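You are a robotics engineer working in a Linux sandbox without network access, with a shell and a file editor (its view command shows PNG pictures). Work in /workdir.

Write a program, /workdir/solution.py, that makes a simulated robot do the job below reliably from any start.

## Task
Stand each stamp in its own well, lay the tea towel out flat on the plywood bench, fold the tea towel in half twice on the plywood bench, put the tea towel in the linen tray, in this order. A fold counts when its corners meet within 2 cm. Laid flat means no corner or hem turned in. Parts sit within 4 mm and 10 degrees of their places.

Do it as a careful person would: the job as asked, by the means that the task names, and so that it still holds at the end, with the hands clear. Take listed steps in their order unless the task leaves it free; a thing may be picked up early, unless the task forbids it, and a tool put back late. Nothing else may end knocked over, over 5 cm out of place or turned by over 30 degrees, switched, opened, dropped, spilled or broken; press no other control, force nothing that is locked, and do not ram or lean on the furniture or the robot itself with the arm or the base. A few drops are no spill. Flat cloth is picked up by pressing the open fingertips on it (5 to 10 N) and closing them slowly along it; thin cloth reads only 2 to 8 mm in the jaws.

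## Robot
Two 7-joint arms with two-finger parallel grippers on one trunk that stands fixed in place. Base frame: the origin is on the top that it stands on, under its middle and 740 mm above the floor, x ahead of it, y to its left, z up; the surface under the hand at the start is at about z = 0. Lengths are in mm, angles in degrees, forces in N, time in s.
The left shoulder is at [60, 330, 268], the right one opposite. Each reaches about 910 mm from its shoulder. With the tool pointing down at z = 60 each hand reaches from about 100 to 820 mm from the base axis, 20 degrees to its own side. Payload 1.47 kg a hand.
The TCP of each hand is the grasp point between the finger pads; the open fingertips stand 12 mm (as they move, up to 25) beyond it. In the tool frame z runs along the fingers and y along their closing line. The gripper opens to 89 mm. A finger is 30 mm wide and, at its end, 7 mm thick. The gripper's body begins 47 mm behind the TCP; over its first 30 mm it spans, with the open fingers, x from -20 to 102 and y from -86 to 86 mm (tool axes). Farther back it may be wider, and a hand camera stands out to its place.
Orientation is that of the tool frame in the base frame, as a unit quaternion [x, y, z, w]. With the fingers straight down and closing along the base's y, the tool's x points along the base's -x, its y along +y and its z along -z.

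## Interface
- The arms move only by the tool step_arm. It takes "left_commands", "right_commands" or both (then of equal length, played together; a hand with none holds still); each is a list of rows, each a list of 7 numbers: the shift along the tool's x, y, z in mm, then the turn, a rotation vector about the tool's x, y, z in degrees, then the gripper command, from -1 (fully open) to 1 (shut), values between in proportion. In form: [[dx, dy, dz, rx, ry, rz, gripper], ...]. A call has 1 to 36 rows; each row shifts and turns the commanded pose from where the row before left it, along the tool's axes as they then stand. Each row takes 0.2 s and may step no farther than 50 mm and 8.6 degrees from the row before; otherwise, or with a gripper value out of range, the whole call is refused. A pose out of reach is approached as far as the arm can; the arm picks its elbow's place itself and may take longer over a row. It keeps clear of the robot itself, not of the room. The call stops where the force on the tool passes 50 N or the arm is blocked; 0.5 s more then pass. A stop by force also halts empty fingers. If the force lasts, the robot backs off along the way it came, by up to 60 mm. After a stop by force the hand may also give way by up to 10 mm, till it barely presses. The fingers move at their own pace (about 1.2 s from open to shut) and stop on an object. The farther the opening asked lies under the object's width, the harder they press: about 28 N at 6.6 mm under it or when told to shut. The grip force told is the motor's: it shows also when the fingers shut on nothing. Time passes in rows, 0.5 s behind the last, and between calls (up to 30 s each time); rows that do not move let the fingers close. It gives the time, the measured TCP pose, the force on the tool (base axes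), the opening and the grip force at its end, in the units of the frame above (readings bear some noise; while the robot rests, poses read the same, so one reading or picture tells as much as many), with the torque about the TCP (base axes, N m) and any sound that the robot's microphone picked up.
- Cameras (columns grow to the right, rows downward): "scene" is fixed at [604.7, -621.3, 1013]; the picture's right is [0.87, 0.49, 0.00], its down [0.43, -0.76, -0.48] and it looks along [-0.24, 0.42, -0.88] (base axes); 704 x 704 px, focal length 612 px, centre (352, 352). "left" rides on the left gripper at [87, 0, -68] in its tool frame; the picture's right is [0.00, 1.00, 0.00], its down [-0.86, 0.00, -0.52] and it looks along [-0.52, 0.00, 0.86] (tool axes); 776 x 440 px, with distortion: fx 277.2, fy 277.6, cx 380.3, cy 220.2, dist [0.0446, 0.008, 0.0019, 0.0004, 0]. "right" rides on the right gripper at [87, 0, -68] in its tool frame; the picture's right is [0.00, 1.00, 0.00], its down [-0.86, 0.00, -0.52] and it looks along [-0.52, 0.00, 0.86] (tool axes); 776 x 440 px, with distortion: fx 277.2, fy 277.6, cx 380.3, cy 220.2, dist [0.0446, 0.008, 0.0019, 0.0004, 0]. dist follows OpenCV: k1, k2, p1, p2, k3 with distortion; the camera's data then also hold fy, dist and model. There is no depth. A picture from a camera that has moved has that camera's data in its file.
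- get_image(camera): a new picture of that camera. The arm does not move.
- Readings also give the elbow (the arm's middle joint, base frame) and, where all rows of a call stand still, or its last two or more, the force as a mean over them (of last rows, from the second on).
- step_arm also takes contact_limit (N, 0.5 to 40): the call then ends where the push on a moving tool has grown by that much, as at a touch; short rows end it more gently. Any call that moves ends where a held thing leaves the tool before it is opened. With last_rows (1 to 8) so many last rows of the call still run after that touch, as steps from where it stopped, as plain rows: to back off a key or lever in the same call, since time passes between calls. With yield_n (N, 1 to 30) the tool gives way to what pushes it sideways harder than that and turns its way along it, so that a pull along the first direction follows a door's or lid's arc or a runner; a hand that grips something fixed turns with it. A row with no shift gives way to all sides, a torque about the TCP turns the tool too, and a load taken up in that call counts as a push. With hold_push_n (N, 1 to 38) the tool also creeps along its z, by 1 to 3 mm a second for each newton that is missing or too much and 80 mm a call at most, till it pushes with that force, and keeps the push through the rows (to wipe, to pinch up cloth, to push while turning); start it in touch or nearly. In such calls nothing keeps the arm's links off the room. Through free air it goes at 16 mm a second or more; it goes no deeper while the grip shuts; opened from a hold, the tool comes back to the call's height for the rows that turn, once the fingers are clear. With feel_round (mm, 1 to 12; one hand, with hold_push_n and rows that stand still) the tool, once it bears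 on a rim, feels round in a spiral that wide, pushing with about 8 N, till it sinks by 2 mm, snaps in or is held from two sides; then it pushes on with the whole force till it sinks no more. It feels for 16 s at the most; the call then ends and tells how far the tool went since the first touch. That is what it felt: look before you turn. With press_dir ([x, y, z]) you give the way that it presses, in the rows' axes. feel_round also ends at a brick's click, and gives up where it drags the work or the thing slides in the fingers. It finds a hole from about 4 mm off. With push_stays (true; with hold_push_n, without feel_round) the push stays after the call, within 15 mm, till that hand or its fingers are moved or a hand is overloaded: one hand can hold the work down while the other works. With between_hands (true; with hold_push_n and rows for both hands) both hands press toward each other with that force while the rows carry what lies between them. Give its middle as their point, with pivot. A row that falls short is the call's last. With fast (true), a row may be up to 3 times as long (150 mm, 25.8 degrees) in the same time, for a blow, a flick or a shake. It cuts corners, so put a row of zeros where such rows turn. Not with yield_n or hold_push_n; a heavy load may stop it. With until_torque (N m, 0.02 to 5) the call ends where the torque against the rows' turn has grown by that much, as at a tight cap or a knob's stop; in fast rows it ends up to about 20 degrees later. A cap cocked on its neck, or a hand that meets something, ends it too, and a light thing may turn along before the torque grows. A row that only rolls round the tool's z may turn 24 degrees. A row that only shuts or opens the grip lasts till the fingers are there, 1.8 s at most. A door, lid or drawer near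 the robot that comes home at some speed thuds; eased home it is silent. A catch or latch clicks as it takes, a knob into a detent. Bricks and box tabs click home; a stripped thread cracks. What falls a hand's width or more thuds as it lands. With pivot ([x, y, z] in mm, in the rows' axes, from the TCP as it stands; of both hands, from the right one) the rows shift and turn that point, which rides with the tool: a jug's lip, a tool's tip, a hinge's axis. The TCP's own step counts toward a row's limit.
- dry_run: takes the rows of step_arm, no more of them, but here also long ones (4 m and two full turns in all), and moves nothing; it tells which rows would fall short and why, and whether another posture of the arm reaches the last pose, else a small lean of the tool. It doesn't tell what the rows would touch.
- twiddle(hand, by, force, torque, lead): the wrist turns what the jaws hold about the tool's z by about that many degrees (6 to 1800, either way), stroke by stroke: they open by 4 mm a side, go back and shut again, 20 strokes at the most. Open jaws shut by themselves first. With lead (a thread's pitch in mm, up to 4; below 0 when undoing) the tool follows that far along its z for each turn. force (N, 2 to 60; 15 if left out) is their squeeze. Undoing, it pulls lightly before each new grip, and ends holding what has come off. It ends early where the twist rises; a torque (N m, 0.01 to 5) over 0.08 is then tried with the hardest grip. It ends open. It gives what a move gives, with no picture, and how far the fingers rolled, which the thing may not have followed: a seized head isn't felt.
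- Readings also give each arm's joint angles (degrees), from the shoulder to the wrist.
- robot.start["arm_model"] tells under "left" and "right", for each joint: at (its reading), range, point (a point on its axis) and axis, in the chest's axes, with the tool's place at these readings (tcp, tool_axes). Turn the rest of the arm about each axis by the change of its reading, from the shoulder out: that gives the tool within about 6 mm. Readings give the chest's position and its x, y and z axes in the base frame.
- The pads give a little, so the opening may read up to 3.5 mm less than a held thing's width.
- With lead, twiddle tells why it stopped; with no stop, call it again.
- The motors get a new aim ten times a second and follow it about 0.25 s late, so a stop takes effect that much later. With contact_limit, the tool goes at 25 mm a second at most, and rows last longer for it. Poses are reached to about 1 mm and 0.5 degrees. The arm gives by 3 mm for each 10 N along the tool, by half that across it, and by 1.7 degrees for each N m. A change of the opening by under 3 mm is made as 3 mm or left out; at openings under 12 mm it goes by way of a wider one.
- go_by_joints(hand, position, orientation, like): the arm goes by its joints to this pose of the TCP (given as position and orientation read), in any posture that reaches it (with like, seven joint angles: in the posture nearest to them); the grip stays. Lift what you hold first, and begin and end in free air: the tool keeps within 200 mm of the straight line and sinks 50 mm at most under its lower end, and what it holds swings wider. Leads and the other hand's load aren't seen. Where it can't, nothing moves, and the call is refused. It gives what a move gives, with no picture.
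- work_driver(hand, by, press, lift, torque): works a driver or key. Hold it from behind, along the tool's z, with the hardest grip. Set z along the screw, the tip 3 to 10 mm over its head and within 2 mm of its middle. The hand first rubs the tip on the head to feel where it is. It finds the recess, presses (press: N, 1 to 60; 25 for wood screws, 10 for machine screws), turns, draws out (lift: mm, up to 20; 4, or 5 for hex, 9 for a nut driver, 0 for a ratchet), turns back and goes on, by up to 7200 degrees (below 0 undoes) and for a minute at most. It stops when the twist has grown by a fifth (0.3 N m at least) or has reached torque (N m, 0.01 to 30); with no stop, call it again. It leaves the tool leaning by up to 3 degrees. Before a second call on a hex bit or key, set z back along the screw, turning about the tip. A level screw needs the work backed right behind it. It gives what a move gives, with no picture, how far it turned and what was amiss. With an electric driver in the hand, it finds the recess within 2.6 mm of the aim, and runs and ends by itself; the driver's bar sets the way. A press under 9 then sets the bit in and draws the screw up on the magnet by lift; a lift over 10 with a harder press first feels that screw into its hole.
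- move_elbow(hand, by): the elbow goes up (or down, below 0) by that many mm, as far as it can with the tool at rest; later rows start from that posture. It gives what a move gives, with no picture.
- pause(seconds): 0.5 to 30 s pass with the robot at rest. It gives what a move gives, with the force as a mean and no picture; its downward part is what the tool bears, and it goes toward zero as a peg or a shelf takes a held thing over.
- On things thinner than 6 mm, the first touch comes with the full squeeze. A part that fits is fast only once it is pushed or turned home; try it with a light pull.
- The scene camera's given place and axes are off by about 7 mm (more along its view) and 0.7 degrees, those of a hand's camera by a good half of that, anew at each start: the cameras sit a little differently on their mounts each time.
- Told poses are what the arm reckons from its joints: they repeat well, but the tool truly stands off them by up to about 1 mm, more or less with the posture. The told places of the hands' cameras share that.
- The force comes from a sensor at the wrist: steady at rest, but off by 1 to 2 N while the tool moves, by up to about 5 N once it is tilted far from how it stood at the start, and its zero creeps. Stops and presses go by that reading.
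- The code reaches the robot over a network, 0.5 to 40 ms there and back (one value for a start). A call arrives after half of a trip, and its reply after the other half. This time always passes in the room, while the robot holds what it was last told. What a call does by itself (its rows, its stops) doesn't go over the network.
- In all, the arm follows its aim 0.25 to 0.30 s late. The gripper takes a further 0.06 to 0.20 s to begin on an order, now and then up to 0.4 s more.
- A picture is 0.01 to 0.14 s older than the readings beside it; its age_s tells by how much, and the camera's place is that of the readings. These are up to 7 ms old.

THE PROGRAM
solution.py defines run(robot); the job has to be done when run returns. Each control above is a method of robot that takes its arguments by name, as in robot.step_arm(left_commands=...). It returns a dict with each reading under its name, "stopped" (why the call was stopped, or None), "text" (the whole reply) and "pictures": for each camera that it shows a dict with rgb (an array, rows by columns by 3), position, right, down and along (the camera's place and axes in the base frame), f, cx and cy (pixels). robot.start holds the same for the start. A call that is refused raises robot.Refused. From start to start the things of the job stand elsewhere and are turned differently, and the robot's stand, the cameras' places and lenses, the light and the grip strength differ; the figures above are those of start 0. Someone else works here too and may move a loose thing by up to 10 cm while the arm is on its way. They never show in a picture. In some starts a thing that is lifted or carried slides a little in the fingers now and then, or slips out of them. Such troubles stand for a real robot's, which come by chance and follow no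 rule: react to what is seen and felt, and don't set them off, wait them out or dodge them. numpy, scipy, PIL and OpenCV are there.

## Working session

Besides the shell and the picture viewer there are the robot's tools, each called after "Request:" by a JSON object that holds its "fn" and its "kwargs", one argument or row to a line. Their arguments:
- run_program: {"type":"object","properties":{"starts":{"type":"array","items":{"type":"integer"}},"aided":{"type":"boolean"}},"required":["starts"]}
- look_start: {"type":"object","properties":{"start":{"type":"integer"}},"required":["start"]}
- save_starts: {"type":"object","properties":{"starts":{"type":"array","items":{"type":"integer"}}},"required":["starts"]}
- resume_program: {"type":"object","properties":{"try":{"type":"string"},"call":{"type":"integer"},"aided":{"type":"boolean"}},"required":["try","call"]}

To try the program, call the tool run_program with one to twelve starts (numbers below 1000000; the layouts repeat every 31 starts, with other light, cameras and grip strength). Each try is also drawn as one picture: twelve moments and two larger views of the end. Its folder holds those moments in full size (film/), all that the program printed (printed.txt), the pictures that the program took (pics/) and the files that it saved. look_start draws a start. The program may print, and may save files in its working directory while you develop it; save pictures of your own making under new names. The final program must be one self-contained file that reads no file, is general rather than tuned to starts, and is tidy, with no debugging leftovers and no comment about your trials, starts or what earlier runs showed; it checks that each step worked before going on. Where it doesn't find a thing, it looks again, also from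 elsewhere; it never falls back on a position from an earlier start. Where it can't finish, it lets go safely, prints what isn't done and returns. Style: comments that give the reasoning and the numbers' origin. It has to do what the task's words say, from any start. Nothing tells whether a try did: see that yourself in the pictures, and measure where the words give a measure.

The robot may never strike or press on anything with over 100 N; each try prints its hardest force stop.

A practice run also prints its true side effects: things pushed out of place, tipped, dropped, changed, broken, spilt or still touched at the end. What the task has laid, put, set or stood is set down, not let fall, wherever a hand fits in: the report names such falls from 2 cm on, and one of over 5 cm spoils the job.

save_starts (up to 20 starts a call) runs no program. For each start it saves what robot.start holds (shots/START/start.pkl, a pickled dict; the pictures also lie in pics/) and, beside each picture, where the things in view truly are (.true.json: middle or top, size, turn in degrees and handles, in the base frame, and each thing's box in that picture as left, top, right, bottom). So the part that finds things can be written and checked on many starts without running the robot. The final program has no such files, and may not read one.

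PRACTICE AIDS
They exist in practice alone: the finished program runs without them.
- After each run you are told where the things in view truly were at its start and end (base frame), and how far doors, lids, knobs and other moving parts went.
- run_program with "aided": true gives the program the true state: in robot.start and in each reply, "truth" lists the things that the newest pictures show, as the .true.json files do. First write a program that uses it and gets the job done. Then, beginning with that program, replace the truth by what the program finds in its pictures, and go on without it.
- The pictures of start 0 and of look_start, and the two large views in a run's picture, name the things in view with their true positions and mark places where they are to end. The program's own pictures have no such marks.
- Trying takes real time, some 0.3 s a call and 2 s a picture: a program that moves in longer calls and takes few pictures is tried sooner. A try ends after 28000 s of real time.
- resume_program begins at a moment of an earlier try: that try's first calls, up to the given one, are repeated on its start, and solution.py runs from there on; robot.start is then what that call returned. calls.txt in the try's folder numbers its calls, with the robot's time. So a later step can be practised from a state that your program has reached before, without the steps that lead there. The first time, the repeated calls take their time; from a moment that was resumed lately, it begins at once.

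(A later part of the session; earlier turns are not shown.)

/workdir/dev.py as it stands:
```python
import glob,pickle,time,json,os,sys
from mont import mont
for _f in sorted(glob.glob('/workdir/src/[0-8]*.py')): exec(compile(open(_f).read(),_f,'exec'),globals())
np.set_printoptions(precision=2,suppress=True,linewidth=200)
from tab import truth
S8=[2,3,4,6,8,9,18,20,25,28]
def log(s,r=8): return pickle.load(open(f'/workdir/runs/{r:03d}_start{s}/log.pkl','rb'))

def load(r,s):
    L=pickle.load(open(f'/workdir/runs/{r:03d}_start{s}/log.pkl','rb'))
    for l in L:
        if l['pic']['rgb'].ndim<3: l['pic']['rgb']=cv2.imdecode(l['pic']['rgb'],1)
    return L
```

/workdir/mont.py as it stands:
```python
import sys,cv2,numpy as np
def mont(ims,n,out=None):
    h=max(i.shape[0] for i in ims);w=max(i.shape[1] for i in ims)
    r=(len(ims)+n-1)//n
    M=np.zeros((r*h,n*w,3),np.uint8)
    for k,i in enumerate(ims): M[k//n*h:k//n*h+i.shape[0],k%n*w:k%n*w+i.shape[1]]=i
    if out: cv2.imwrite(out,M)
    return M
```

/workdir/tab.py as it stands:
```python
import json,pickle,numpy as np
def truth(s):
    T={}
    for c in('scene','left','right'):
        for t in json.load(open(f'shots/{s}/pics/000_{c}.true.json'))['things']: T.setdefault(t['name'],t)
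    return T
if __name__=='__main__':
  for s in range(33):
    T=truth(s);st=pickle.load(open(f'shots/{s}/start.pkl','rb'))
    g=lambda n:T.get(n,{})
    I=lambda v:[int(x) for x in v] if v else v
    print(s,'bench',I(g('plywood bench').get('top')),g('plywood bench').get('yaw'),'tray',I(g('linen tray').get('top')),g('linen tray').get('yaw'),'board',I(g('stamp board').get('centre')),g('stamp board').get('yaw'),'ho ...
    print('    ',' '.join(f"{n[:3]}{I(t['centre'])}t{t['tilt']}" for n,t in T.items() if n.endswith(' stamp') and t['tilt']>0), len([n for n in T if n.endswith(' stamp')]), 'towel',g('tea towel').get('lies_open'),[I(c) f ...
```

Request:
{"fn": "run_program", "kwargs": {
  "starts": [0,1,5,18,22,26,30,31,32,36,49,57],
  "aided": true
}}

```text
start 0: the program ran to its end; ended at 299 s after 138 calls; force stops 0; side effects: none; picture: runs/025_start0/film.png
truly, at the start (base frame, mm): round stamp middle [555.0, 492.0, 13.0], turned -3.0 degrees; square stamp middle [431.0, 268.0, 35.0], turned 16.0 degrees; triangle stamp middle [526.0, 335.0, 35.0], turned 90.0 degrees; hexagon stamp middle [458.0, 161.0, 26.0], turned 83.0 degrees; oblong stamp middle [484.0, 322.0, 35.0], turned 167.0 degrees; oval stamp middle [491.0, 250.0, 35.0], turned -142.0 degrees; diamond stamp middle [548.0, 260.0, 35.0], turned 2.0 degrees; pentagon stamp middle [474.0, 449.0, 26.0], turned -82.0 degrees; tea towel middle [419.0, -66.0, 10.0], its own corners [[573.0, -75.0, 1.0], [534.0, 15.0, 29.0], [273.0, -16.0, 1.0], [298.0, -122.0, 1.0]], 41% lying open; plywood bench top [186.0, -40.0, 0.0], turned 90.0 degrees; linen tray top [386.0, -426.0, 4.0], turned 111.0 degrees; stamp board middle [406.0, 305.0, 5.0], turned 90.0 degrees; stamp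 holder middle [336.0, 305.0, 18.0], turned 90.0 degrees
truly, at the end (base frame, mm): round stamp middle [555.0, 492.0, 13.0], turned -3.0 degrees; square stamp middle [431.0, 268.0, 35.0], turned 16.0 degrees; triangle stamp middle [526.0, 335.0, 35.0], turned 90.0 degrees; hexagon stamp middle [458.0, 161.0, 26.0], turned 83.0 degrees; oblong stamp middle [484.0, 322.0, 35.0], turned 167.0 degrees; oval stamp middle [491.0, 250.0, 35.0], turned -142.0 degrees; diamond stamp middle [548.0, 260.0, 35.0], turned 2.0 degrees; pentagon stamp middle [474.0, 449.0, 26.0], turned -82.0 degrees; tea towel middle [398.0, -445.0, 10.0], its own corners [[478.0, -334.0, 8.0], [471.0, -357.0, 16.0], [449.0, -328.0, 5.0], [461.0, -338.0, 8.0]], 27% lying open; plywood bench top [186.0, -40.0, 0.0], turned 90.0 degrees; linen tray top [386.0, -426.0, 4.0], turned 111.0 degrees; stamp holder middle [336.0, 305.0, 18.0], turned 90.0 degrees; stamp board middle [406.0, 305.0, 5.0], turned 90.0 degrees; linen tray middle [386.0, -426.0, 13.0], turned 111.0 degrees
truly, parts that move: brown carton left bottom flap turns from 90 (shut) to 0 (open) degrees: 0 at the start, 0 to 0 on the way, 0 at the end; brown carton front bottom flap turns from 90 (shut) to 0 (open) degrees: 0 at the start, 0 to 0 on the way, 0 at the end; brown carton left wall turns from 90 (shut) to 0 (open) degrees: 2 at the start, 2 to 2 on the way, 2 at the end; brown carton back bottom flap turns from 90 (shut) to 0 (open) degrees: 0 at the start, 0 to 0 on the way, 0 at the end; brown carton right bottom flap turns from 90 (shut) to 0 (open) degrees: -0 at the start, -0 to -0 on the way, -0 at the end
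EXP flat [427, 423, 305, 310, 539, 510] [ 1 15 17  6]
EXP F1 [204 333] [2, 13]
EXP pushed 10.3 [[11, -2], [17, 2]] [ -9 -15] 92.6 [9, 11]
EXP face (50, 17, 30) 3.2 11.5 [[-8, 0, -24], [1, 0, -12]] 19.1
EXP apex 2.9 [[-9, 0, -23], [1, 0, -10]]
EXP F2 [205 163] [25, 4, 17, 16, 15, 13]
EXP T [25, 15, 17, 38, 29, 22]

start 1: the program ran to its end; ended at 301 s after 139 calls; force stops 0; side effects: none; picture: runs/025_start1/film.png
truly, at the start (base frame, mm): round stamp middle [518.0, 496.0, 26.0], turned 115.0 degrees; square stamp middle [490.0, 279.0, 35.0], turned 107.0 degrees; triangle stamp middle [576.0, 385.0, 35.0], turned 90.0 degrees; hexagon stamp middle [581.0, 265.0, 35.0], turned 90.0 degrees; oblong stamp middle [505.0, 363.0, 35.0], turned 14.0 degrees; oval stamp middle [557.0, 205.0, 26.0], turned -67.0 degrees; diamond stamp middle [581.0, 325.0, 35.0], turned 90.0 degrees; pentagon stamp middle [483.0, 435.0, 35.0], turned -127.0 degrees; tea towel middle [384.0, 16.0, 12.0], its own corners [[527.0, 66.0, 1.0], [458.0, 139.0, 35.0], [224.0, 19.0, 1.0], [292.0, -79.0, 1.0]], 40% lying open; plywood bench top [236.0, 10.0, 0.0], turned 90.0 degrees; linen tray top [459.0, -359.0, 4.0], turned 115.0 degrees; stamp holder middle [386.0, 355.0, 18.0], turned 90.0 degrees; stamp board middle [456.0, 355.0, 5.0], turned 90.0 degrees
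truly, at the end (base frame, mm): round stamp middle [518.0, 496.0, 26.0], turned 115.0 degrees; square stamp middle [490.0, 279.0, 35.0], turned 107.0 degrees; triangle stamp middle [576.0, 385.0, 35.0], turned 90.0 degrees; hexagon stamp middle [581.0, 265.0, 35.0], turned 90.0 degrees; oblong stamp middle [505.0, 363.0, 35.0], turned 14.0 degrees; oval stamp middle [557.0, 205.0, 26.0], turned -67.0 degrees; diamond stamp middle [581.0, 325.0, 35.0], turned 90.0 degrees; pentagon stamp middle [483.0, 435.0, 35.0], turned -127.0 degrees; tea towel middle [461.0, -381.0, 9.0], its own corners [[524.0, -261.0, 7.0], [507.0, -264.0, 5.0], [534.0, -290.0, 19.0], [522.0, -270.0, 16.0]], 27% lying open; plywood bench top [236.0, 10.0, 0.0], turned 90.0 degrees; linen tray top [459.0, -359.0, 4.0], turned 115.0 degrees; stamp holder middle [386.0, 355.0, 18.0], turned 90.0 degrees; stamp board middle [456.0, 355.0, 5.0], turned 90.0 degrees; linen tray middle [459.0, -359.0, 13.0], turned 115.0 degrees
truly, parts that move: brown carton left bottom flap turns from 90 (shut) to 0 (open) degrees: 0 at the start, 0 to 0 on the way, 0 at the end; brown carton front bottom flap turns from 90 (shut) to 0 (open) degrees: 0 at the start, 0 to 0 on the way, 0 at the end; brown carton left wall turns from 90 (shut) to 0 (open) degrees: 2 at the start, 2 to 2 on the way, 2 at the end; brown carton back bottom flap turns from 90 (shut) to 0 (open) degrees: 0 at the start, 0 to 0 on the way, 0 at the end
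EXP flat [426, 426, 305, 307, 540, 508] [ 2 16 15  1]
EXP F1 [205 330] [6, 7]
EXP pushed 7.9 [[11, -1], [11, 1]] [-10   2] 92.9 [7, 12]
EXP face (60, 17, 36) 2.3 3.3 [[-5, 0, -19], [-8, 0, -18]] 19.5
EXP apex 2.3 [[-6, 1, -18], [-9, 1, -16]]
EXP F2 [219 161] [10, 9, 9, 17, 17, 10]
EXP T [17, 23, 12, 40, 32, 19]

start 5: the program ran to its end; ended at 318 s after 156 calls; force stops 0; side effects: none; picture: runs/025_start5/film.png
truly, at the start (base frame, mm): round stamp middle [561.0, 356.0, 35.0], turned 11.0 degrees; square stamp middle [461.0, 275.0, 35.0], turned 90.0 degrees; triangle stamp middle [439.0, 337.0, 35.0], turned -145.0 degrees; hexagon stamp middle [531.0, 215.0, 35.0], turned 90.0 degrees; oblong stamp middle [443.0, 382.0, 35.0], turned -92.0 degrees; oval stamp middle [483.0, 209.0, 35.0], turned -147.0 degrees; diamond stamp middle [531.0, 275.0, 35.0], turned 90.0 degrees; pentagon stamp middle [413.0, 486.0, 11.0], turned 14.0 degrees; tea towel middle [413.0, -81.0, 12.0], its own corners [[562.0, -60.0, 1.0], [517.0, 16.0, 30.0], [260.0, -38.0, 1.0], [300.0, -143.0, 1.0]], 42% lying open; linen tray top [386.0, -414.0, 4.0], turned 78.0 degrees; stamp board middle [406.0, 305.0, 5.0], turned 90.0 degrees; stamp holder middle [336.0, 305.0, 18.0], turned 90.0 degrees; linen tray middle [386.0, -414.0, 13.0], turned 78.0 degrees
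truly, at the end (base frame, mm): round stamp middle [561.0, 356.0, 35.0], turned 11.0 degrees; square stamp middle [461.0, 275.0, 35.0], turned 90.0 degrees; triangle stamp middle [439.0, 337.0, 35.0], turned -145.0 degrees; hexagon stamp middle [531.0, 215.0, 35.0], turned 90.0 degrees; oblong stamp middle [443.0, 382.0, 35.0], turned -92.0 degrees; oval stamp middle [483.0, 209.0, 35.0], turned -147.0 degrees; diamond stamp middle [531.0, 275.0, 35.0], turned 90.0 degrees; pentagon stamp middle [413.0, 486.0, 11.0], turned 14.0 degrees; tea towel middle [385.0, -437.0, 12.0], its own corners [[501.0, -370.0, 11.0], [505.0, -368.0, 5.0], [500.0, -392.0, 15.0], [445.0, -469.0, 20.0]], 26% lying open; plywood bench top [186.0, -40.0, 0.0], turned 90.0 degrees; linen tray top [386.0, -415.0, 4.0], turned 78.0 degrees; stamp holder middle [336.0, 305.0, 18.0], turned 90.0 degrees; stamp board middle [406.0, 305.0, 5.0], turned 90.0 degrees; linen tray middle [386.0, -415.0, 13.0], turned 78.0 degrees
truly, parts that move: brown carton left bottom flap turns from 90 (shut) to 0 (open) degrees: 0 at the start, 0 to 0 on the way, 0 at the end; brown carton front bottom flap turns from 90 (shut) to 0 (open) degrees: 0 at the start, 0 to 0 on the way, 0 at the end; brown carton back bottom flap turns from 90 (shut) to 0 (open) degrees: 0 at the start, 0 to 0 on the way, 0 at the end; brown carton left wall turns from 90 (shut) to 0 (open) degrees: 2 at the start, 2 to 2 on the way, 2 at the end
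EXP flat [424, 429, 306, 297, 540, 504] [ 9 15 10  1]
EXP F1 [198 333] [19, 25]
EXP pushed 5.1 [[3, 0], [15, 0]] [  5 -20] 91.1 [17, 27]
EXP face (50, 22, 30) 1.9 2.4 [[-19, -2, -30], [-1, 0, -9]] 17.0
EXP apex 1.7 [[-33, 33, 57], [-2, 0, -10]]
EXP F2 [196 162] [16, 101, 112, 22, 16, 107]
EXP T [7, 94, 114, 26, 22, 118]

start 18: the program ran to its end; ended at 237 s after 107 calls; force stops 0; side effects: none; picture: runs/025_start18/film.png
truly, at the start (base frame, mm): round stamp middle [497.0, 478.0, 35.0], turned -24.0 degrees; square stamp middle [417.0, 257.0, 35.0], turned -81.0 degrees; triangle stamp middle [476.0, 385.0, 35.0], turned 90.0 degrees; hexagon stamp middle [497.0, 199.0, 26.0], turned 132.0 degrees; oblong stamp middle [406.0, 374.0, 35.0], turned 170.0 degrees; oval stamp middle [397.0, 210.0, 26.0], turned 91.0 degrees; diamond stamp middle [476.0, 287.0, 35.0], turned -119.0 degrees; pentagon stamp middle [409.0, 447.0, 35.0], turned 90.0 degrees; tea towel middle [305.0, -7.0, 13.0], its own corners [[455.0, -4.0, 1.0], [418.0, 79.0, 29.0], [155.0, 42.0, 1.0], [188.0, -67.0, 1.0]], 40% lying open; plywood bench top [136.0, 10.0, 0.0], turned 90.0 degrees; linen tray top [315.0, -377.0, 4.0], turned 101.0 degrees; stamp holder middle [286.0, 355.0, 18.0], turned 90.0 degrees; stamp board middle [356.0, 355.0, 5.0], turned 90.0 degrees
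truly, at the end (base frame, mm): round stamp middle [497.0, 478.0, 35.0], turned -24.0 degrees; square stamp middle [417.0, 257.0, 35.0], turned -81.0 degrees; triangle stamp middle [476.0, 385.0, 35.0], turned 90.0 degrees; hexagon stamp middle [497.0, 199.0, 26.0], turned 132.0 degrees; oblong stamp middle [406.0, 374.0, 35.0], turned 170.0 degrees; oval stamp middle [397.0, 210.0, 26.0], turned 91.0 degrees; diamond stamp middle [476.0, 287.0, 35.0], turned -119.0 degrees; pentagon stamp middle [409.0, 447.0, 35.0], turned 90.0 degrees; tea towel middle [461.0, -36.0, 3.0], its own corners [[565.0, -192.0, -1.0], [553.0, -196.0, 1.0], [564.0, 116.0, -11.0], [559.0, 114.0, 4.0]], 50% lying open; plywood bench top [136.0, 10.0, 0.0], turned 90.0 degrees; linen tray top [315.0, -377.0, 4.0], turned 101.0 degrees; linen tray middle [315.0, -377.0, 13.0], turned 101.0 degrees; brown carton left bottom flap middle [321.0, -105.0, -260.0], turned to 0.0 degrees (shut 90.0, open 0.0); brown carton front bottom flap middle [325.0, -75.0, -266.0], turned to 0.0 degrees (shut 90.0, open 0.0); crayon box middle [293.0, -278.0, -252.0], turned 92.0 degrees; kit goods tray middle [231.0, -325.0, -262.0], turned 90.0 degrees
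truly, parts that move: brown carton left bottom flap turns from 90 (shut) to 0 (open) degrees: 0 at the start, 0 to 0 on the way, 0 at the end; brown carton front bottom flap turns from 90 (shut) to 0 (open) degrees: 0 at the start, 0 to 0 on the way, 0 at the end; brown carton left wall turns from 90 (shut) to 0 (open) degrees: 2 at the start, 2 to 2 on the way, 2 at the end
EXP flat [429, 424, 306, 310, 539, 513] [ 1 16 16  2]
EXP F1 [205 332] [9, 16]
EXP pushed 8.9 [[-6, -2], [6, 2]] [ 1 -1] 89.0 [13, 16]
EXP face (60, 22, 30) 0.0 2.8 [[-30, 13, -21], [-17, 13, -16]] 24.6
EXP trouble corner not held

start 22: the program ran to its end; ended at 215 s after 97 calls; force stops 0; side effects: none; picture: runs/025_start22/film.png
truly, at the start (base frame, mm): round stamp middle [581.0, 445.0, 35.0], turned 90.0 degrees; square stamp middle [516.0, 307.0, 35.0], turned -120.0 degrees; triangle stamp middle [576.0, 385.0, 35.0], turned 90.0 degrees; hexagon stamp middle [581.0, 265.0, 35.0], turned 90.0 degrees; oblong stamp middle [484.0, 420.0, 35.0], turned 46.0 degrees; oval stamp middle [545.0, 204.0, 11.0], turned -47.0 degrees; diamond stamp middle [589.0, 200.0, 26.0], turned -133.0 degrees; pentagon stamp middle [508.0, 543.0, 11.0], turned 2.0 degrees; tea towel middle [377.0, -24.0, 10.0], its own corners [[529.0, -21.0, 1.0], [486.0, 59.0, 30.0], [228.0, 20.0, 1.0], [261.0, -89.0, 1.0]], 42% lying open; linen tray top [410.0, -373.0, 4.0], turned 80.0 degrees; stamp holder middle [386.0, 355.0, 18.0], turned 90.0 degrees; stamp board middle [456.0, 355.0, 5.0], turned 90.0 degrees
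truly, at the end (base frame, mm): round stamp middle [581.0, 445.0, 35.0], turned 90.0 degrees; square stamp middle [516.0, 307.0, 35.0], turned -120.0 degrees; triangle stamp middle [576.0, 385.0, 35.0], turned 90.0 degrees; hexagon stamp middle [581.0, 265.0, 35.0], turned 90.0 degrees; oblong stamp middle [484.0, 420.0, 35.0], turned 46.0 degrees; oval stamp middle [545.0, 204.0, 11.0], turned -47.0 degrees; diamond stamp middle [589.0, 200.0, 26.0], turned -133.0 degrees; pentagon stamp middle [508.0, 543.0, 11.0], turned 2.0 degrees; tea towel middle [577.0, -91.0, 1.0], its own corners [[666.0, 66.0, 2.0], [661.0, 72.0, -16.0], [663.0, -240.0, -37.0], [668.0, -237.0, 3.0]], 47% lying open; plywood bench top [236.0, 10.0, 0.0], turned 90.0 degrees; linen tray top [413.0, -361.0, 4.0], turned 82.0 degrees; linen tray middle [413.0, -361.0, 13.0], turned 82.0 degrees
EXP flat [419, 428, 305, 310, 540, 507] [10 16 15  1]
EXP F1 [181 337] [19, 39]
EXP trouble spine not held

start 26: the program ran to its end; ended at 296 s after 140 calls; force stops 0; side effects: none; picture: runs/025_start26/film.png
truly, at the start (base frame, mm): round stamp middle [558.0, 509.0, 13.0], turned 35.0 degrees; square stamp middle [424.0, 255.0, 35.0], turned -14.0 degrees; triangle stamp middle [552.0, 355.0, 35.0], turned 91.0 degrees; hexagon stamp middle [531.0, 215.0, 35.0], turned 90.0 degrees; oblong stamp middle [431.0, 322.0, 35.0], turned 4.0 degrees; oval stamp middle [451.0, 208.0, 35.0], turned 92.0 degrees; diamond stamp middle [544.0, 151.0, 26.0], turned -143.0 degrees; pentagon stamp middle [452.0, 379.0, 35.0], turned -146.0 degrees; tea towel middle [377.0, -91.0, 10.0], its own corners [[528.0, -85.0, 1.0], [484.0, -12.0, 29.0], [226.0, -45.0, 1.0],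 [260.0, -155.0, 1.0]], 42% lying open; plywood bench top [186.0, -40.0, 0.0], turned 90.0 degrees; linen tray top [357.0, -434.0, 4.0], turned 97.0 degrees; stamp board middle [406.0, 305.0, 5.0], turned 90.0 degrees; stamp holder middle [336.0, 305.0, 18.0], turned 90.0 degrees
truly, at the end (base frame, mm): round stamp middle [558.0, 509.0, 13.0], turned 35.0 degrees; square stamp middle [424.0, 255.0, 35.0], turned -14.0 degrees; triangle stamp middle [552.0, 355.0, 35.0], turned 91.0 degrees; hexagon stamp middle [531.0, 215.0, 35.0], turned 90.0 degrees; oblong stamp middle [431.0, 322.0, 35.0], turned 4.0 degrees; oval stamp middle [451.0, 208.0, 35.0], turned 92.0 degrees; diamond stamp middle [544.0, 151.0, 26.0], turned -143.0 degrees; pentagon stamp middle [452.0, 379.0, 35.0], turned -146.0 degrees; tea towel middle [362.0, -455.0, 10.0], its own corners [[458.0, -354.0, 6.0], [433.0, -353.0, 5.0], [461.0, -385.0, 12.0], [445.0, -361.0, 13.0]], 27% lying open; plywood bench top [186.0, -40.0, 0.0], turned 90.0 degrees; linen tray top [357.0, -434.0, 4.0], turned 97.0 degrees; stamp holder middle [336.0, 305.0, 18.0], turned 90.0 degrees; stamp board middle [406.0, 305.0, 5.0], turned 90.0 degrees; linen tray middle [357.0, -434.0, 13.0], turned 97.0 degrees
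truly, parts that move: brown carton left bottom flap turns from 90 (shut) to 0 (open) degrees: 0 at the start, 0 to 0 on the way, 0 at the end; brown carton front bottom flap turns from 90 (shut) to 0 (open) degrees: 0 at the start, 0 to 0 on the way, 0 at the end; brown carton back bottom flap turns from 90 (shut) to 0 (open) degrees: 0 at the start, 0 to 0 on the way, 0 at the end; brown carton left wall turns from 90 (shut) to 0 (open) degrees: 2 at the start, 2 to 2 on the way, 2 at the end
EXP flat [420, 438, 310, 301, 548, 504] [ 5 16  1  1]
EXP F1 [210 330] [8, 6]
EXP pushed 7.6 [[18, -2], [14, 2]] [-3  2] 93.9 [8, 7]
EXP face (60, 17, 30) 2.3 3.9 [[-4, -1, -22], [-8, -1, -19]] 20.7
EXP apex 2.3 [[-4, 0, -21], [-8, 0, -17]]
EXP F2 [211 160] [15, 11, 12, 18, 14, 8]
EXP T [25, 28, 16, 43, 31, 16]

start 30: the program ran to its end; ended at 215 s after 97 calls; force stops 0; side effects: none; picture: runs/025_start30/film.png
truly, at the start (base frame, mm): round stamp middle [549.0, 384.0, 35.0], turned 105.0 degrees; square stamp middle [478.0, 261.0, 35.0], turned -155.0 degrees; triangle stamp middle [576.0, 335.0, 35.0], turned 90.0 degrees; hexagon stamp middle [546.0, 115.0, 13.0], turned -14.0 degrees; oblong stamp middle [513.0, 323.0, 35.0], turned -170.0 degrees; oval stamp middle [471.0, 164.0, 26.0], turned 77.0 degrees; diamond stamp middle [579.0, 251.0, 35.0], turned 57.0 degrees; pentagon stamp middle [491.0, 381.0, 35.0], turned 63.0 degrees; tea towel middle [392.0, -80.0, 11.0], its own corners [[541.0, -60.0, 1.0], [494.0, 16.0, 29.0], [239.0, -47.0, 1.0], [283.0, -151.0, 1.0]], 42% lying open; plywood bench top [236.0, -40.0, 0.0], turned 90.0 degrees; linen tray top [447.0, -416.0, 4.0], turned 101.0 degrees; stamp holder middle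 [386.0, 305.0, 18.0], turned 90.0 degrees; stamp board middle [456.0, 305.0, 5.0], turned 90.0 degrees
truly, at the end (base frame, mm): round stamp middle [549.0, 384.0, 35.0], turned 105.0 degrees; square stamp middle [478.0, 261.0, 35.0], turned -155.0 degrees; triangle stamp middle [576.0, 335.0, 35.0], turned 90.0 degrees; hexagon stamp middle [546.0, 115.0, 13.0], turned -14.0 degrees; oblong stamp middle [513.0, 323.0, 35.0], turned -170.0 degrees; oval stamp middle [471.0, 164.0, 26.0], turned 77.0 degrees; diamond stamp middle [579.0, 251.0, 35.0], turned 57.0 degrees; pentagon stamp middle [491.0, 381.0, 35.0], turned 63.0 degrees; tea towel middle [552.0, -126.0, 4.0], its own corners [[662.0, 21.0, 1.0], [653.0, 20.0, 1.0], [644.0, -276.0, 1.0], [634.0, -259.0, 3.0]], 48% lying open; plywood bench top [236.0, -40.0, 0.0], turned 90.0 degrees; linen tray top [449.0, -406.0, 4.0], turned 100.0 degrees; linen tray middle [449.0, -406.0, 13.0], turned 100.0 degrees
EXP flat [423, 431, 305, 298, 547, 498] [ 1 16 10  1]
EXP F1 [210 331] [8, 19]
EXP trouble spine not held

start 31: the program ran to its end; ended at 227 s after 105 calls; force stops 0; side effects: none; picture: runs/025_start31/film.png
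truly, at the start (base frame, mm): round stamp middle [555.0, 492.0, 13.0], turned -3.0 degrees; square stamp middle [431.0, 268.0, 35.0], turned 16.0 degrees; triangle stamp middle [526.0, 335.0, 35.0], turned 90.0 degrees; hexagon stamp middle [458.0, 161.0, 26.0], turned 83.0 degrees; oblong stamp middle [484.0, 322.0, 35.0], turned 167.0 degrees; oval stamp middle [491.0, 250.0, 35.0], turned -142.0 degrees; diamond stamp middle [548.0, 260.0, 35.0], turned 2.0 degrees; pentagon stamp middle [474.0, 450.0, 26.0], turned -82.0 degrees; tea towel middle [419.0, -66.0, 10.0], its own corners [[573.0, -75.0, 1.0], [534.0, 15.0, 29.0], [273.0, -15.0, 1.0], [298.0, -122.0, 1.0]], 41% lying open; plywood bench top [186.0, -40.0, 0.0], turned 90.0 degrees; linen tray top [386.0, -426.0, 4.0], turned 111.0 degrees; stamp board middle [406.0, 305.0, 5.0], turned 90.0 degrees; stamp holder middle [336.0, 305.0, 18.0], turned 90.0 degrees
truly, at the end (base frame, mm): round stamp middle [555.0, 492.0, 13.0], turned -3.0 degrees; square stamp middle [431.0, 268.0, 35.0], turned 16.0 degrees; triangle stamp middle [526.0, 335.0, 35.0], turned 90.0 degrees; hexagon stamp middle [458.0, 161.0, 26.0], turned 83.0 degrees; oblong stamp middle [484.0, 322.0, 35.0], turned 167.0 degrees; oval stamp middle [491.0, 250.0, 35.0], turned -142.0 degrees; diamond stamp middle [548.0, 260.0, 35.0], turned 2.0 degrees; pentagon stamp middle [474.0, 450.0, 26.0], turned -82.0 degrees; tea towel middle [505.0, -40.0, 3.0], its own corners [[611.0, -196.0, 0.0], [600.0, -199.0, 1.0], [611.0, 113.0, 0.0], [601.0, 113.0, 12.0]], 50% lying open; plywood bench top [186.0, -40.0, 0.0], turned 90.0 degrees; linen tray top [386.0, -426.0, 4.0], turned 111.0 degrees; linen tray middle [386.0, -426.0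, 13.0], turned 111.0 degrees; brown carton left bottom flap middle [371.0, -155.0, -260.0], turned to 0.0 degrees (shut 90.0, open 0.0); brown carton front bottom flap middle [375.0, -125.0, -266.0], turned to 0.0 degrees (shut 90.0, open 0.0); crayon box middle [343.0, -328.0, -252.0], turned 92.0 degrees; brown carton back bottom flap middle [375.0, 25.0, -257.0], turned to 0.0 degrees (shut 90.0, open 0.0)
truly, parts that move: brown carton left bottom flap turns from 90 (shut) to 0 (open) degrees: 0 at the start, 0 to 0 on the way, 0 at the end; brown carton front bottom flap turns from 90 (shut) to 0 (open) degrees: 0 at the start, 0 to 0 on the way, 0 at the end; brown carton back bottom flap turns from 90 (shut) to 0 (open) degrees: 0 at the start, 0 to 0 on the way, 0 at the end; brown carton right bottom flap turns from 90 (shut) to 0 (open) degrees: -0 at the start, -0 to -0 on the way, -0 at the end; brown carton left wall turns from 90 (shut) to 0 (open) degrees: 2 at the start, 2 to 2 on the way, 2 at the end
EXP flat [427, 421, 306, 311, 539, 510] [ 1 15 18 10]
EXP F1 [204 333] [6, 18]
EXP pushed 8.6 [[-8, -1], [1, 1]] [1 1] 89.1 [10, 15]
EXP face (60, 22, 36) 0.0 3.1 [[-33, 12, -20], [-23, 11, -18]] 25.1
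EXP trouble corner not held

start 32: the program ran to its end; ended at 296 s after 143 calls; force stops 0; side effects: none; picture: runs/025_start32/film.png
truly, at the start (base frame, mm): round stamp middle [518.0, 496.0, 26.0], turned 115.0 degrees; square stamp middle [490.0, 279.0, 35.0], turned 107.0 degrees; triangle stamp middle [576.0, 385.0, 35.0], turned 90.0 degrees; hexagon stamp middle [581.0, 265.0, 35.0], turned 90.0 degrees; oblong stamp middle [505.0, 363.0, 35.0], turned 14.0 degrees; oval stamp middle [557.0, 205.0, 26.0], turned -67.0 degrees; diamond stamp middle [581.0, 325.0, 35.0], turned 90.0 degrees; pentagon stamp middle [483.0, 435.0, 35.0], turned -127.0 degrees; tea towel middle [384.0, 16.0, 12.0], its own corners [[527.0, 66.0, 1.0], [458.0, 139.0, 35.0], [224.0, 19.0, 1.0], [292.0, -79.0, 1.0]], 40% lying open; plywood bench top [236.0, 10.0, 0.0], turned 90.0 degrees; linen tray top [459.0, -359.0, 4.0], turned 115.0 degrees; stamp holder middle [386.0, 355.0, 18.0], turned 90.0 degrees; stamp board middle [456.0, 355.0, 5.0], turned 90.0 degrees; linen tray middle [459.0, -359.0, 13.0], turned 115.0 degrees
truly, at the end (base frame, mm): round stamp middle [518.0, 496.0, 26.0], turned 115.0 degrees; square stamp middle [490.0, 279.0, 35.0], turned 107.0 degrees; triangle stamp middle [576.0, 385.0, 35.0], turned 90.0 degrees; hexagon stamp middle [581.0, 265.0, 35.0], turned 90.0 degrees; oblong stamp middle [505.0, 363.0, 35.0], turned 14.0 degrees; oval stamp middle [557.0, 205.0, 26.0], turned -67.0 degrees; diamond stamp middle [581.0, 325.0, 35.0], turned 90.0 degrees; pentagon stamp middle [483.0, 435.0, 35.0], turned -127.0 degrees; tea towel middle [459.0, -373.0, 10.0], its own corners [[510.0, -244.0, 5.0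], [486.0, -242.0, 5.0], [545.0, -280.0, 9.0], [546.0, -345.0, 14.0]], 30% lying open; plywood bench top [236.0, 10.0, 0.0], turned 90.0 degrees; linen tray top [459.0, -359.0, 4.0], turned 115.0 degrees; stamp holder middle [386.0, 355.0, 18.0], turned 90.0 degrees; stamp board middle [456.0, 355.0, 5.0], turned 90.0 degrees; linen tray middle [459.0, -359.0, 13.0], turned 115.0 degrees
truly, parts that move: brown carton left bottom flap turns from 90 (shut) to 0 (open) degrees: 0 at the start, 0 to 0 on the way, 0 at the end; brown carton front bottom flap turns from 90 (shut) to 0 (open) degrees: 0 at the start, 0 to 0 on the way, 0 at the end; brown carton left wall turns from 90 (shut) to 0 (open) degrees: 2 at the start, 2 to 2 on the way, 2 at the end; brown carton back bottom flap turns from 90 (shut) to 0 (open) degrees: 0 at the start, 0 to 0 on the way, 0 at the end
EXP flat [424, 428, 308, 308, 539, 511] [ 4 16 16  1]
EXP F1 [199 334] [8, 10]
EXP pushed 4.8 [[9, 0], [2, 0]] [0 6] 91.5 [9, 9]
EXP face (50, 17, 30) 2.1 2.8 [[-12, 0, -19], [-19, -4, -20]] 21.5
EXP apex 1.6 [[-13, 1, -19], [-29, 38, 66]]
EXP F2 [216 163] [12, 93, 108, 22, 15, 109]
EXP T [24, 65, 107, 70, 50, 119]

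start 36: the program ran to its end; ended at 311 s after 150 calls; force stops 0; side effects: none; picture: runs/025_start36/film.png
truly, at the start (base frame, mm): round stamp middle [561.0, 356.0, 35.0], turned 11.0 degrees; square stamp middle [461.0, 275.0, 35.0], turned 90.0 degrees; triangle stamp middle [439.0, 337.0, 35.0], turned -145.0 degrees; hexagon stamp middle [531.0, 215.0, 35.0], turned 90.0 degrees; oblong stamp middle [443.0, 382.0, 35.0], turned -92.0 degrees; oval stamp middle [483.0, 209.0, 35.0], turned -147.0 degrees; diamond stamp middle [531.0, 275.0, 35.0], turned 90.0 degrees; pentagon stamp middle [413.0, 486.0, 11.0], turned 14.0 degrees; tea towel middle [413.0, -81.0, 12.0], its own corners [[562.0, -60.0, 1.0], [517.0, 16.0, 30.0], [260.0, -38.0, 1.0], [300.0, -143.0, 1.0]], 42% lying open; plywood bench top [186.0, -40.0, 0.0], turned 90.0 degrees; linen tray top [386.0, -414.0, 4.0], turned 78.0 degrees; stamp holder middle [336.0, 305.0, 18.0], turned 90.0 degrees; stamp board middle [406.0, 305.0, 5.0], turned 90.0 degrees
truly, at the end (base frame, mm): round stamp middle [561.0, 356.0, 35.0], turned 11.0 degrees; square stamp middle [461.0, 275.0, 35.0], turned 90.0 degrees; triangle stamp middle [439.0, 337.0, 35.0], turned -145.0 degrees; hexagon stamp middle [531.0, 215.0, 35.0], turned 90.0 degrees; oblong stamp middle [443.0, 382.0, 35.0], turned -92.0 degrees; oval stamp middle [483.0, 209.0, 35.0], turned -147.0 degrees; diamond stamp middle [531.0, 275.0, 35.0], turned 90.0 degrees; pentagon stamp middle [413.0, 486.0, 11.0], turned 14.0 degrees; tea towel middle [380.0, -441.0, 12.0], its own corners [[502.0, -380.0, 7.0], [481.0, -371.0, 5.0], [479.0, -399.0, 21.0], [366.0, -429.0, 8.0]], 24% lying open; plywood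 bench top [186.0, -40.0, 0.0], turned 90.0 degrees; linen tray top [386.0, -414.0, 4.0], turned 78.0 degrees; stamp holder middle [336.0, 305.0, 18.0], turned 90.0 degrees; stamp board middle [406.0, 305.0, 5.0], turned 90.0 degrees; linen tray middle [386.0, -414.0, 13.0], turned 78.0 degrees
truly, parts that move: brown carton left bottom flap turns from 90 (shut) to 0 (open) degrees: 0 at the start, 0 to 0 on the way, 0 at the end; brown carton front bottom flap turns from 90 (shut) to 0 (open) degrees: 0 at the start, 0 to 0 on the way, 0 at the end; brown carton left wall turns from 90 (shut) to 0 (open) degrees: 2 at the start, 2 to 2 on the way, 2 at the end; brown carton back bottom flap turns from 90 (shut) to 0 (open) degrees: 0 at the start, 0 to 0 on the way, 0 at the end; brown carton right bottom flap turns from 90 (shut) to 0 (open) degrees: -0 at the start, -0 to -0 on the way, -0 at the end
EXP flat [421, 417, 306, 287, 530, 496] [ 7 15 14  1]
EXP F1 [216 331] [11, 36]
EXP pushed 13.0 [[15, -6], [-16, 6]] [-9  2] 92.2 [12, 35]
EXP face (60, 17, 30) 1.6 3.2 [[-4, 0, -27], [-37, 3, -9]] 21.2
EXP apex 1.6 [[-3, 0, -27], [-114, -21, 117]]
EXP F2 [216 159] [15, 136, 133, 25, 12, 121]
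EXP T [22, 117, 144, 32, 32, 128]

start 49: the program ran to its end; ended at 296 s after 138 calls; force stops 0; side effects: none; picture: runs/025_start49/film.png
truly, at the start (base frame, mm): round stamp middle [497.0, 478.0, 35.0], turned -24.0 degrees; square stamp middle [417.0, 257.0, 35.0], turned -81.0 degrees; triangle stamp middle [476.0, 385.0, 35.0], turned 90.0 degrees; hexagon stamp middle [497.0, 199.0, 26.0], turned 132.0 degrees; oblong stamp middle [406.0, 374.0, 35.0], turned 170.0 degrees; oval stamp middle [397.0, 210.0, 26.0], turned 91.0 degrees; diamond stamp middle [476.0, 287.0, 35.0], turned -119.0 degrees; pentagon stamp middle [409.0, 447.0, 35.0], turned 90.0 degrees; tea towel middle [305.0, -7.0, 13.0], its own corners [[455.0, -4.0, 1.0], [418.0, 79.0, 29.0], [155.0, 42.0, 1.0], [188.0, -67.0, 1.0]], 40% lying open; linen tray top [315.0, -377.0, 4.0], turned 101.0 degrees; stamp board middle [356.0, 355.0, 5.0], turned 90.0 degrees; stamp holder middle [286.0, 355.0, 18.0], turned 90.0 degrees
truly, at the end (base frame, mm): round stamp middle [497.0, 478.0, 35.0], turned -24.0 degrees; square stamp middle [417.0, 257.0, 35.0], turned -81.0 degrees; triangle stamp middle [476.0, 385.0, 35.0], turned 90.0 degrees; hexagon stamp middle [497.0, 199.0, 26.0], turned 132.0 degrees; oblong stamp middle [406.0, 374.0, 35.0], turned 170.0 degrees; oval stamp middle [397.0, 210.0, 26.0], turned 91.0 degrees; diamond stamp middle [476.0, 287.0, 35.0], turned -119.0 degrees; pentagon stamp middle [409.0, 447.0, 35.0], turned 90.0 degrees; tea towel middle [328.0, -386.0, 10.0], its own corners [[434.0, -292.0, 9.0], [410.0, -311.0, 21.0], [395.0, -279.0, 5.0], [406.0, -292.0, 11.0]], 27% lying open; plywood bench top [136.0,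 10.0, 0.0], turned 90.0 degrees; linen tray top [315.0, -377.0, 4.0], turned 101.0 degrees; stamp board middle [356.0, 355.0, 5.0], turned 90.0 degrees; stamp holder middle [286.0, 355.0, 18.0], turned 90.0 degrees; linen tray middle [315.0, -377.0, 13.0], turned 101.0 degrees
truly, parts that move: brown carton left bottom flap turns from 90 (shut) to 0 (open) degrees: 0 at the start, 0 to 0 on the way, 0 at the end; brown carton front bottom flap turns from 90 (shut) to 0 (open) degrees: 0 at the start, 0 to 0 on the way, 0 at the end; brown carton left wall turns from 90 (shut) to 0 (open) degrees: 2 at the start, 2 to 2 on the way, 2 at the end; brown carton back bottom flap turns from 90 (shut) to 0 (open) degrees: 0 at the start, 0 to 0 on the way, 0 at the end
EXP flat [426, 423, 304, 310, 537, 511] [ 1 15 15  5]
EXP F1 [208 334] [9, 7]
EXP pushed 12.2 [[8, -3], [22, 3]] [ -1 -11] 93.2 [18, 6]
EXP face (50, 22, 36) 2.5 8.8 [[-15, 0, -28], [4, 0, -23]] 20.5
EXP apex 2.5 [[-14, 0, -29], [5, 0, -23]]
EXP F2 [210 162] [30, 4, 23, 23, 24, 19]
EXP T [32, 18, 28, 38, 41, 21]

start 57: the program ran to its end; ended at 289 s after 138 calls; force stops 0; side effects: none; picture: runs/025_start57/film.png
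truly, at the start (base frame, mm): round stamp middle [558.0, 509.0, 13.0], turned 35.0 degrees; square stamp middle [424.0, 255.0, 35.0], turned -14.0 degrees; triangle stamp middle [552.0, 355.0, 35.0], turned 91.0 degrees; hexagon stamp middle [531.0, 215.0, 35.0], turned 90.0 degrees; oblong stamp middle [431.0, 322.0, 35.0], turned 4.0 degrees; oval stamp middle [451.0, 208.0, 35.0], turned 92.0 degrees; diamond stamp middle [544.0, 151.0, 26.0], turned -143.0 degrees; pentagon stamp middle [452.0, 379.0, 35.0], turned -146.0 degrees; tea towel middle [377.0, -91.0, 10.0], its own corners [[528.0, -85.0, 1.0], [484.0, -12.0, 29.0], [226.0, -45.0, 1.0], [260.0, -155.0, 1.0]], 42% lying open; plywood bench top [186.0, -40.0, 0.0], turned 90.0 degrees; linen tray top [357.0, -434.0, 4.0], turned 97.0 degrees; stamp holder middle [336.0, 305.0, 18.0], turned 90.0 degrees; stamp board middle [406.0, 305.0, 5.0], turned 90.0 degrees
truly, at the end (base frame, mm): round stamp middle [558.0, 509.0, 13.0], turned 35.0 degrees; square stamp middle [424.0, 255.0, 35.0], turned -14.0 degrees; triangle stamp middle [552.0, 355.0, 35.0], turned 91.0 degrees; hexagon stamp middle [531.0, 215.0, 35.0], turned 90.0 degrees; oblong stamp middle [431.0, 322.0, 35.0], turned 4.0 degrees; oval stamp middle [451.0, 208.0, 35.0], turned 92.0 degrees; diamond stamp middle [544.0, 151.0, 26.0], turned -143.0 degrees; pentagon stamp middle [452.0, 379.0, 35.0], turned -146.0 degrees; tea towel middle [356.0, -464.0, 11.0], its own corners [[452.0, -371.0, 10.0], [435.0, -368.0, 5.0], [453.0, -393.0, 17.0], [438.0, -376.0, 12.0]], 25% lying open; plywood bench top [186.0, -40.0, 0.0], turned 90.0 degrees; linen tray top [357.0, -434.0, 4.0], turned 97.0 degrees; stamp holder middle [336.0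, 305.0, 18.0], turned 90.0 degrees; stamp board middle [406.0, 305.0, 5.0], turned 90.0 degrees; linen tray middle [357.0, -434.0, 13.0], turned 97.0 degrees
truly, parts that move: brown carton left bottom flap turns from 90 (shut) to 0 (open) degrees: 0 at the start, 0 to 0 on the way, 0 at the end; brown carton front bottom flap turns from 90 (shut) to 0 (open) degrees: 0 at the start, 0 to 0 on the way, 0 at the end; brown carton left wall turns from 90 (shut) to 0 (open) degrees: 2 at the start, 2 to 2 on the way, 2 at the end; brown carton back bottom flap turns from 90 (shut) to 0 (open) degrees: 0 at the start, 0 to 0 on the way, 0 at the end
EXP flat [422, 428, 308, 310, 541, 509] [ 7 16 15  1]
EXP F1 [210 330] [5, 8]
EXP pushed 7.9 [[13, 0], [16, 0]] [  3 -11] 94.1 [5, 14]
EXP face (60, 22, 30) 2.4 3.6 [[-10, -1, -25], [-1, 0, -23]] 20.8
EXP apex 2.4 [[-10, 0, -23], [-3, 1, -22]]
EXP F2 [214 163] [13, 13, 12, 18, 14, 8]
EXP T [17, 23, 15, 33, 23, 11]
```

```bash
cd /workdir && cat > vf.py <<'E'
# vf.py RUN starts ncols fromTag tag+cam... : whole pictures
from dev import *
r=int(sys.argv[1]);n=int(sys.argv[3]);tags=sys.argv[4:];ims=[]
for s in sys.argv[2].split(','):
    L=load(r,int(s));i=[k for k,l in enumerate(L) if l.get('tag')==tags[0]];i=i[-1] if tags[0] in('S','F1','F2') else i[0]
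    for t in tags[1:]:
        for l in L[i:]:
            if l.get('tag') and l['tag']+l['cam'][0]==t:
                im=l['pic']['rgb'][...,::-1]
                im=im[130:500,200:700] if l['cam']=='scene' else im[:,90:686]
                im=cv2.resize(np.ascontiguousarray(im),(1800//n,1330//n),interpolation=cv2.INTER_AREA)
                cv2.putText(im,s+' '+l['tag'],(3,14),0,.5,(255,0,0));ims.append(im);break
        else: ims.append(np.zeros((1330//n,1800//n,3),np.uint8))
mont(ims,n,'v/a.jpg')
E
python vf.py 25 1,57 4 F1 pushedr underr helds apexs apexl laidr openr F2l
```

```text
(no output)
```

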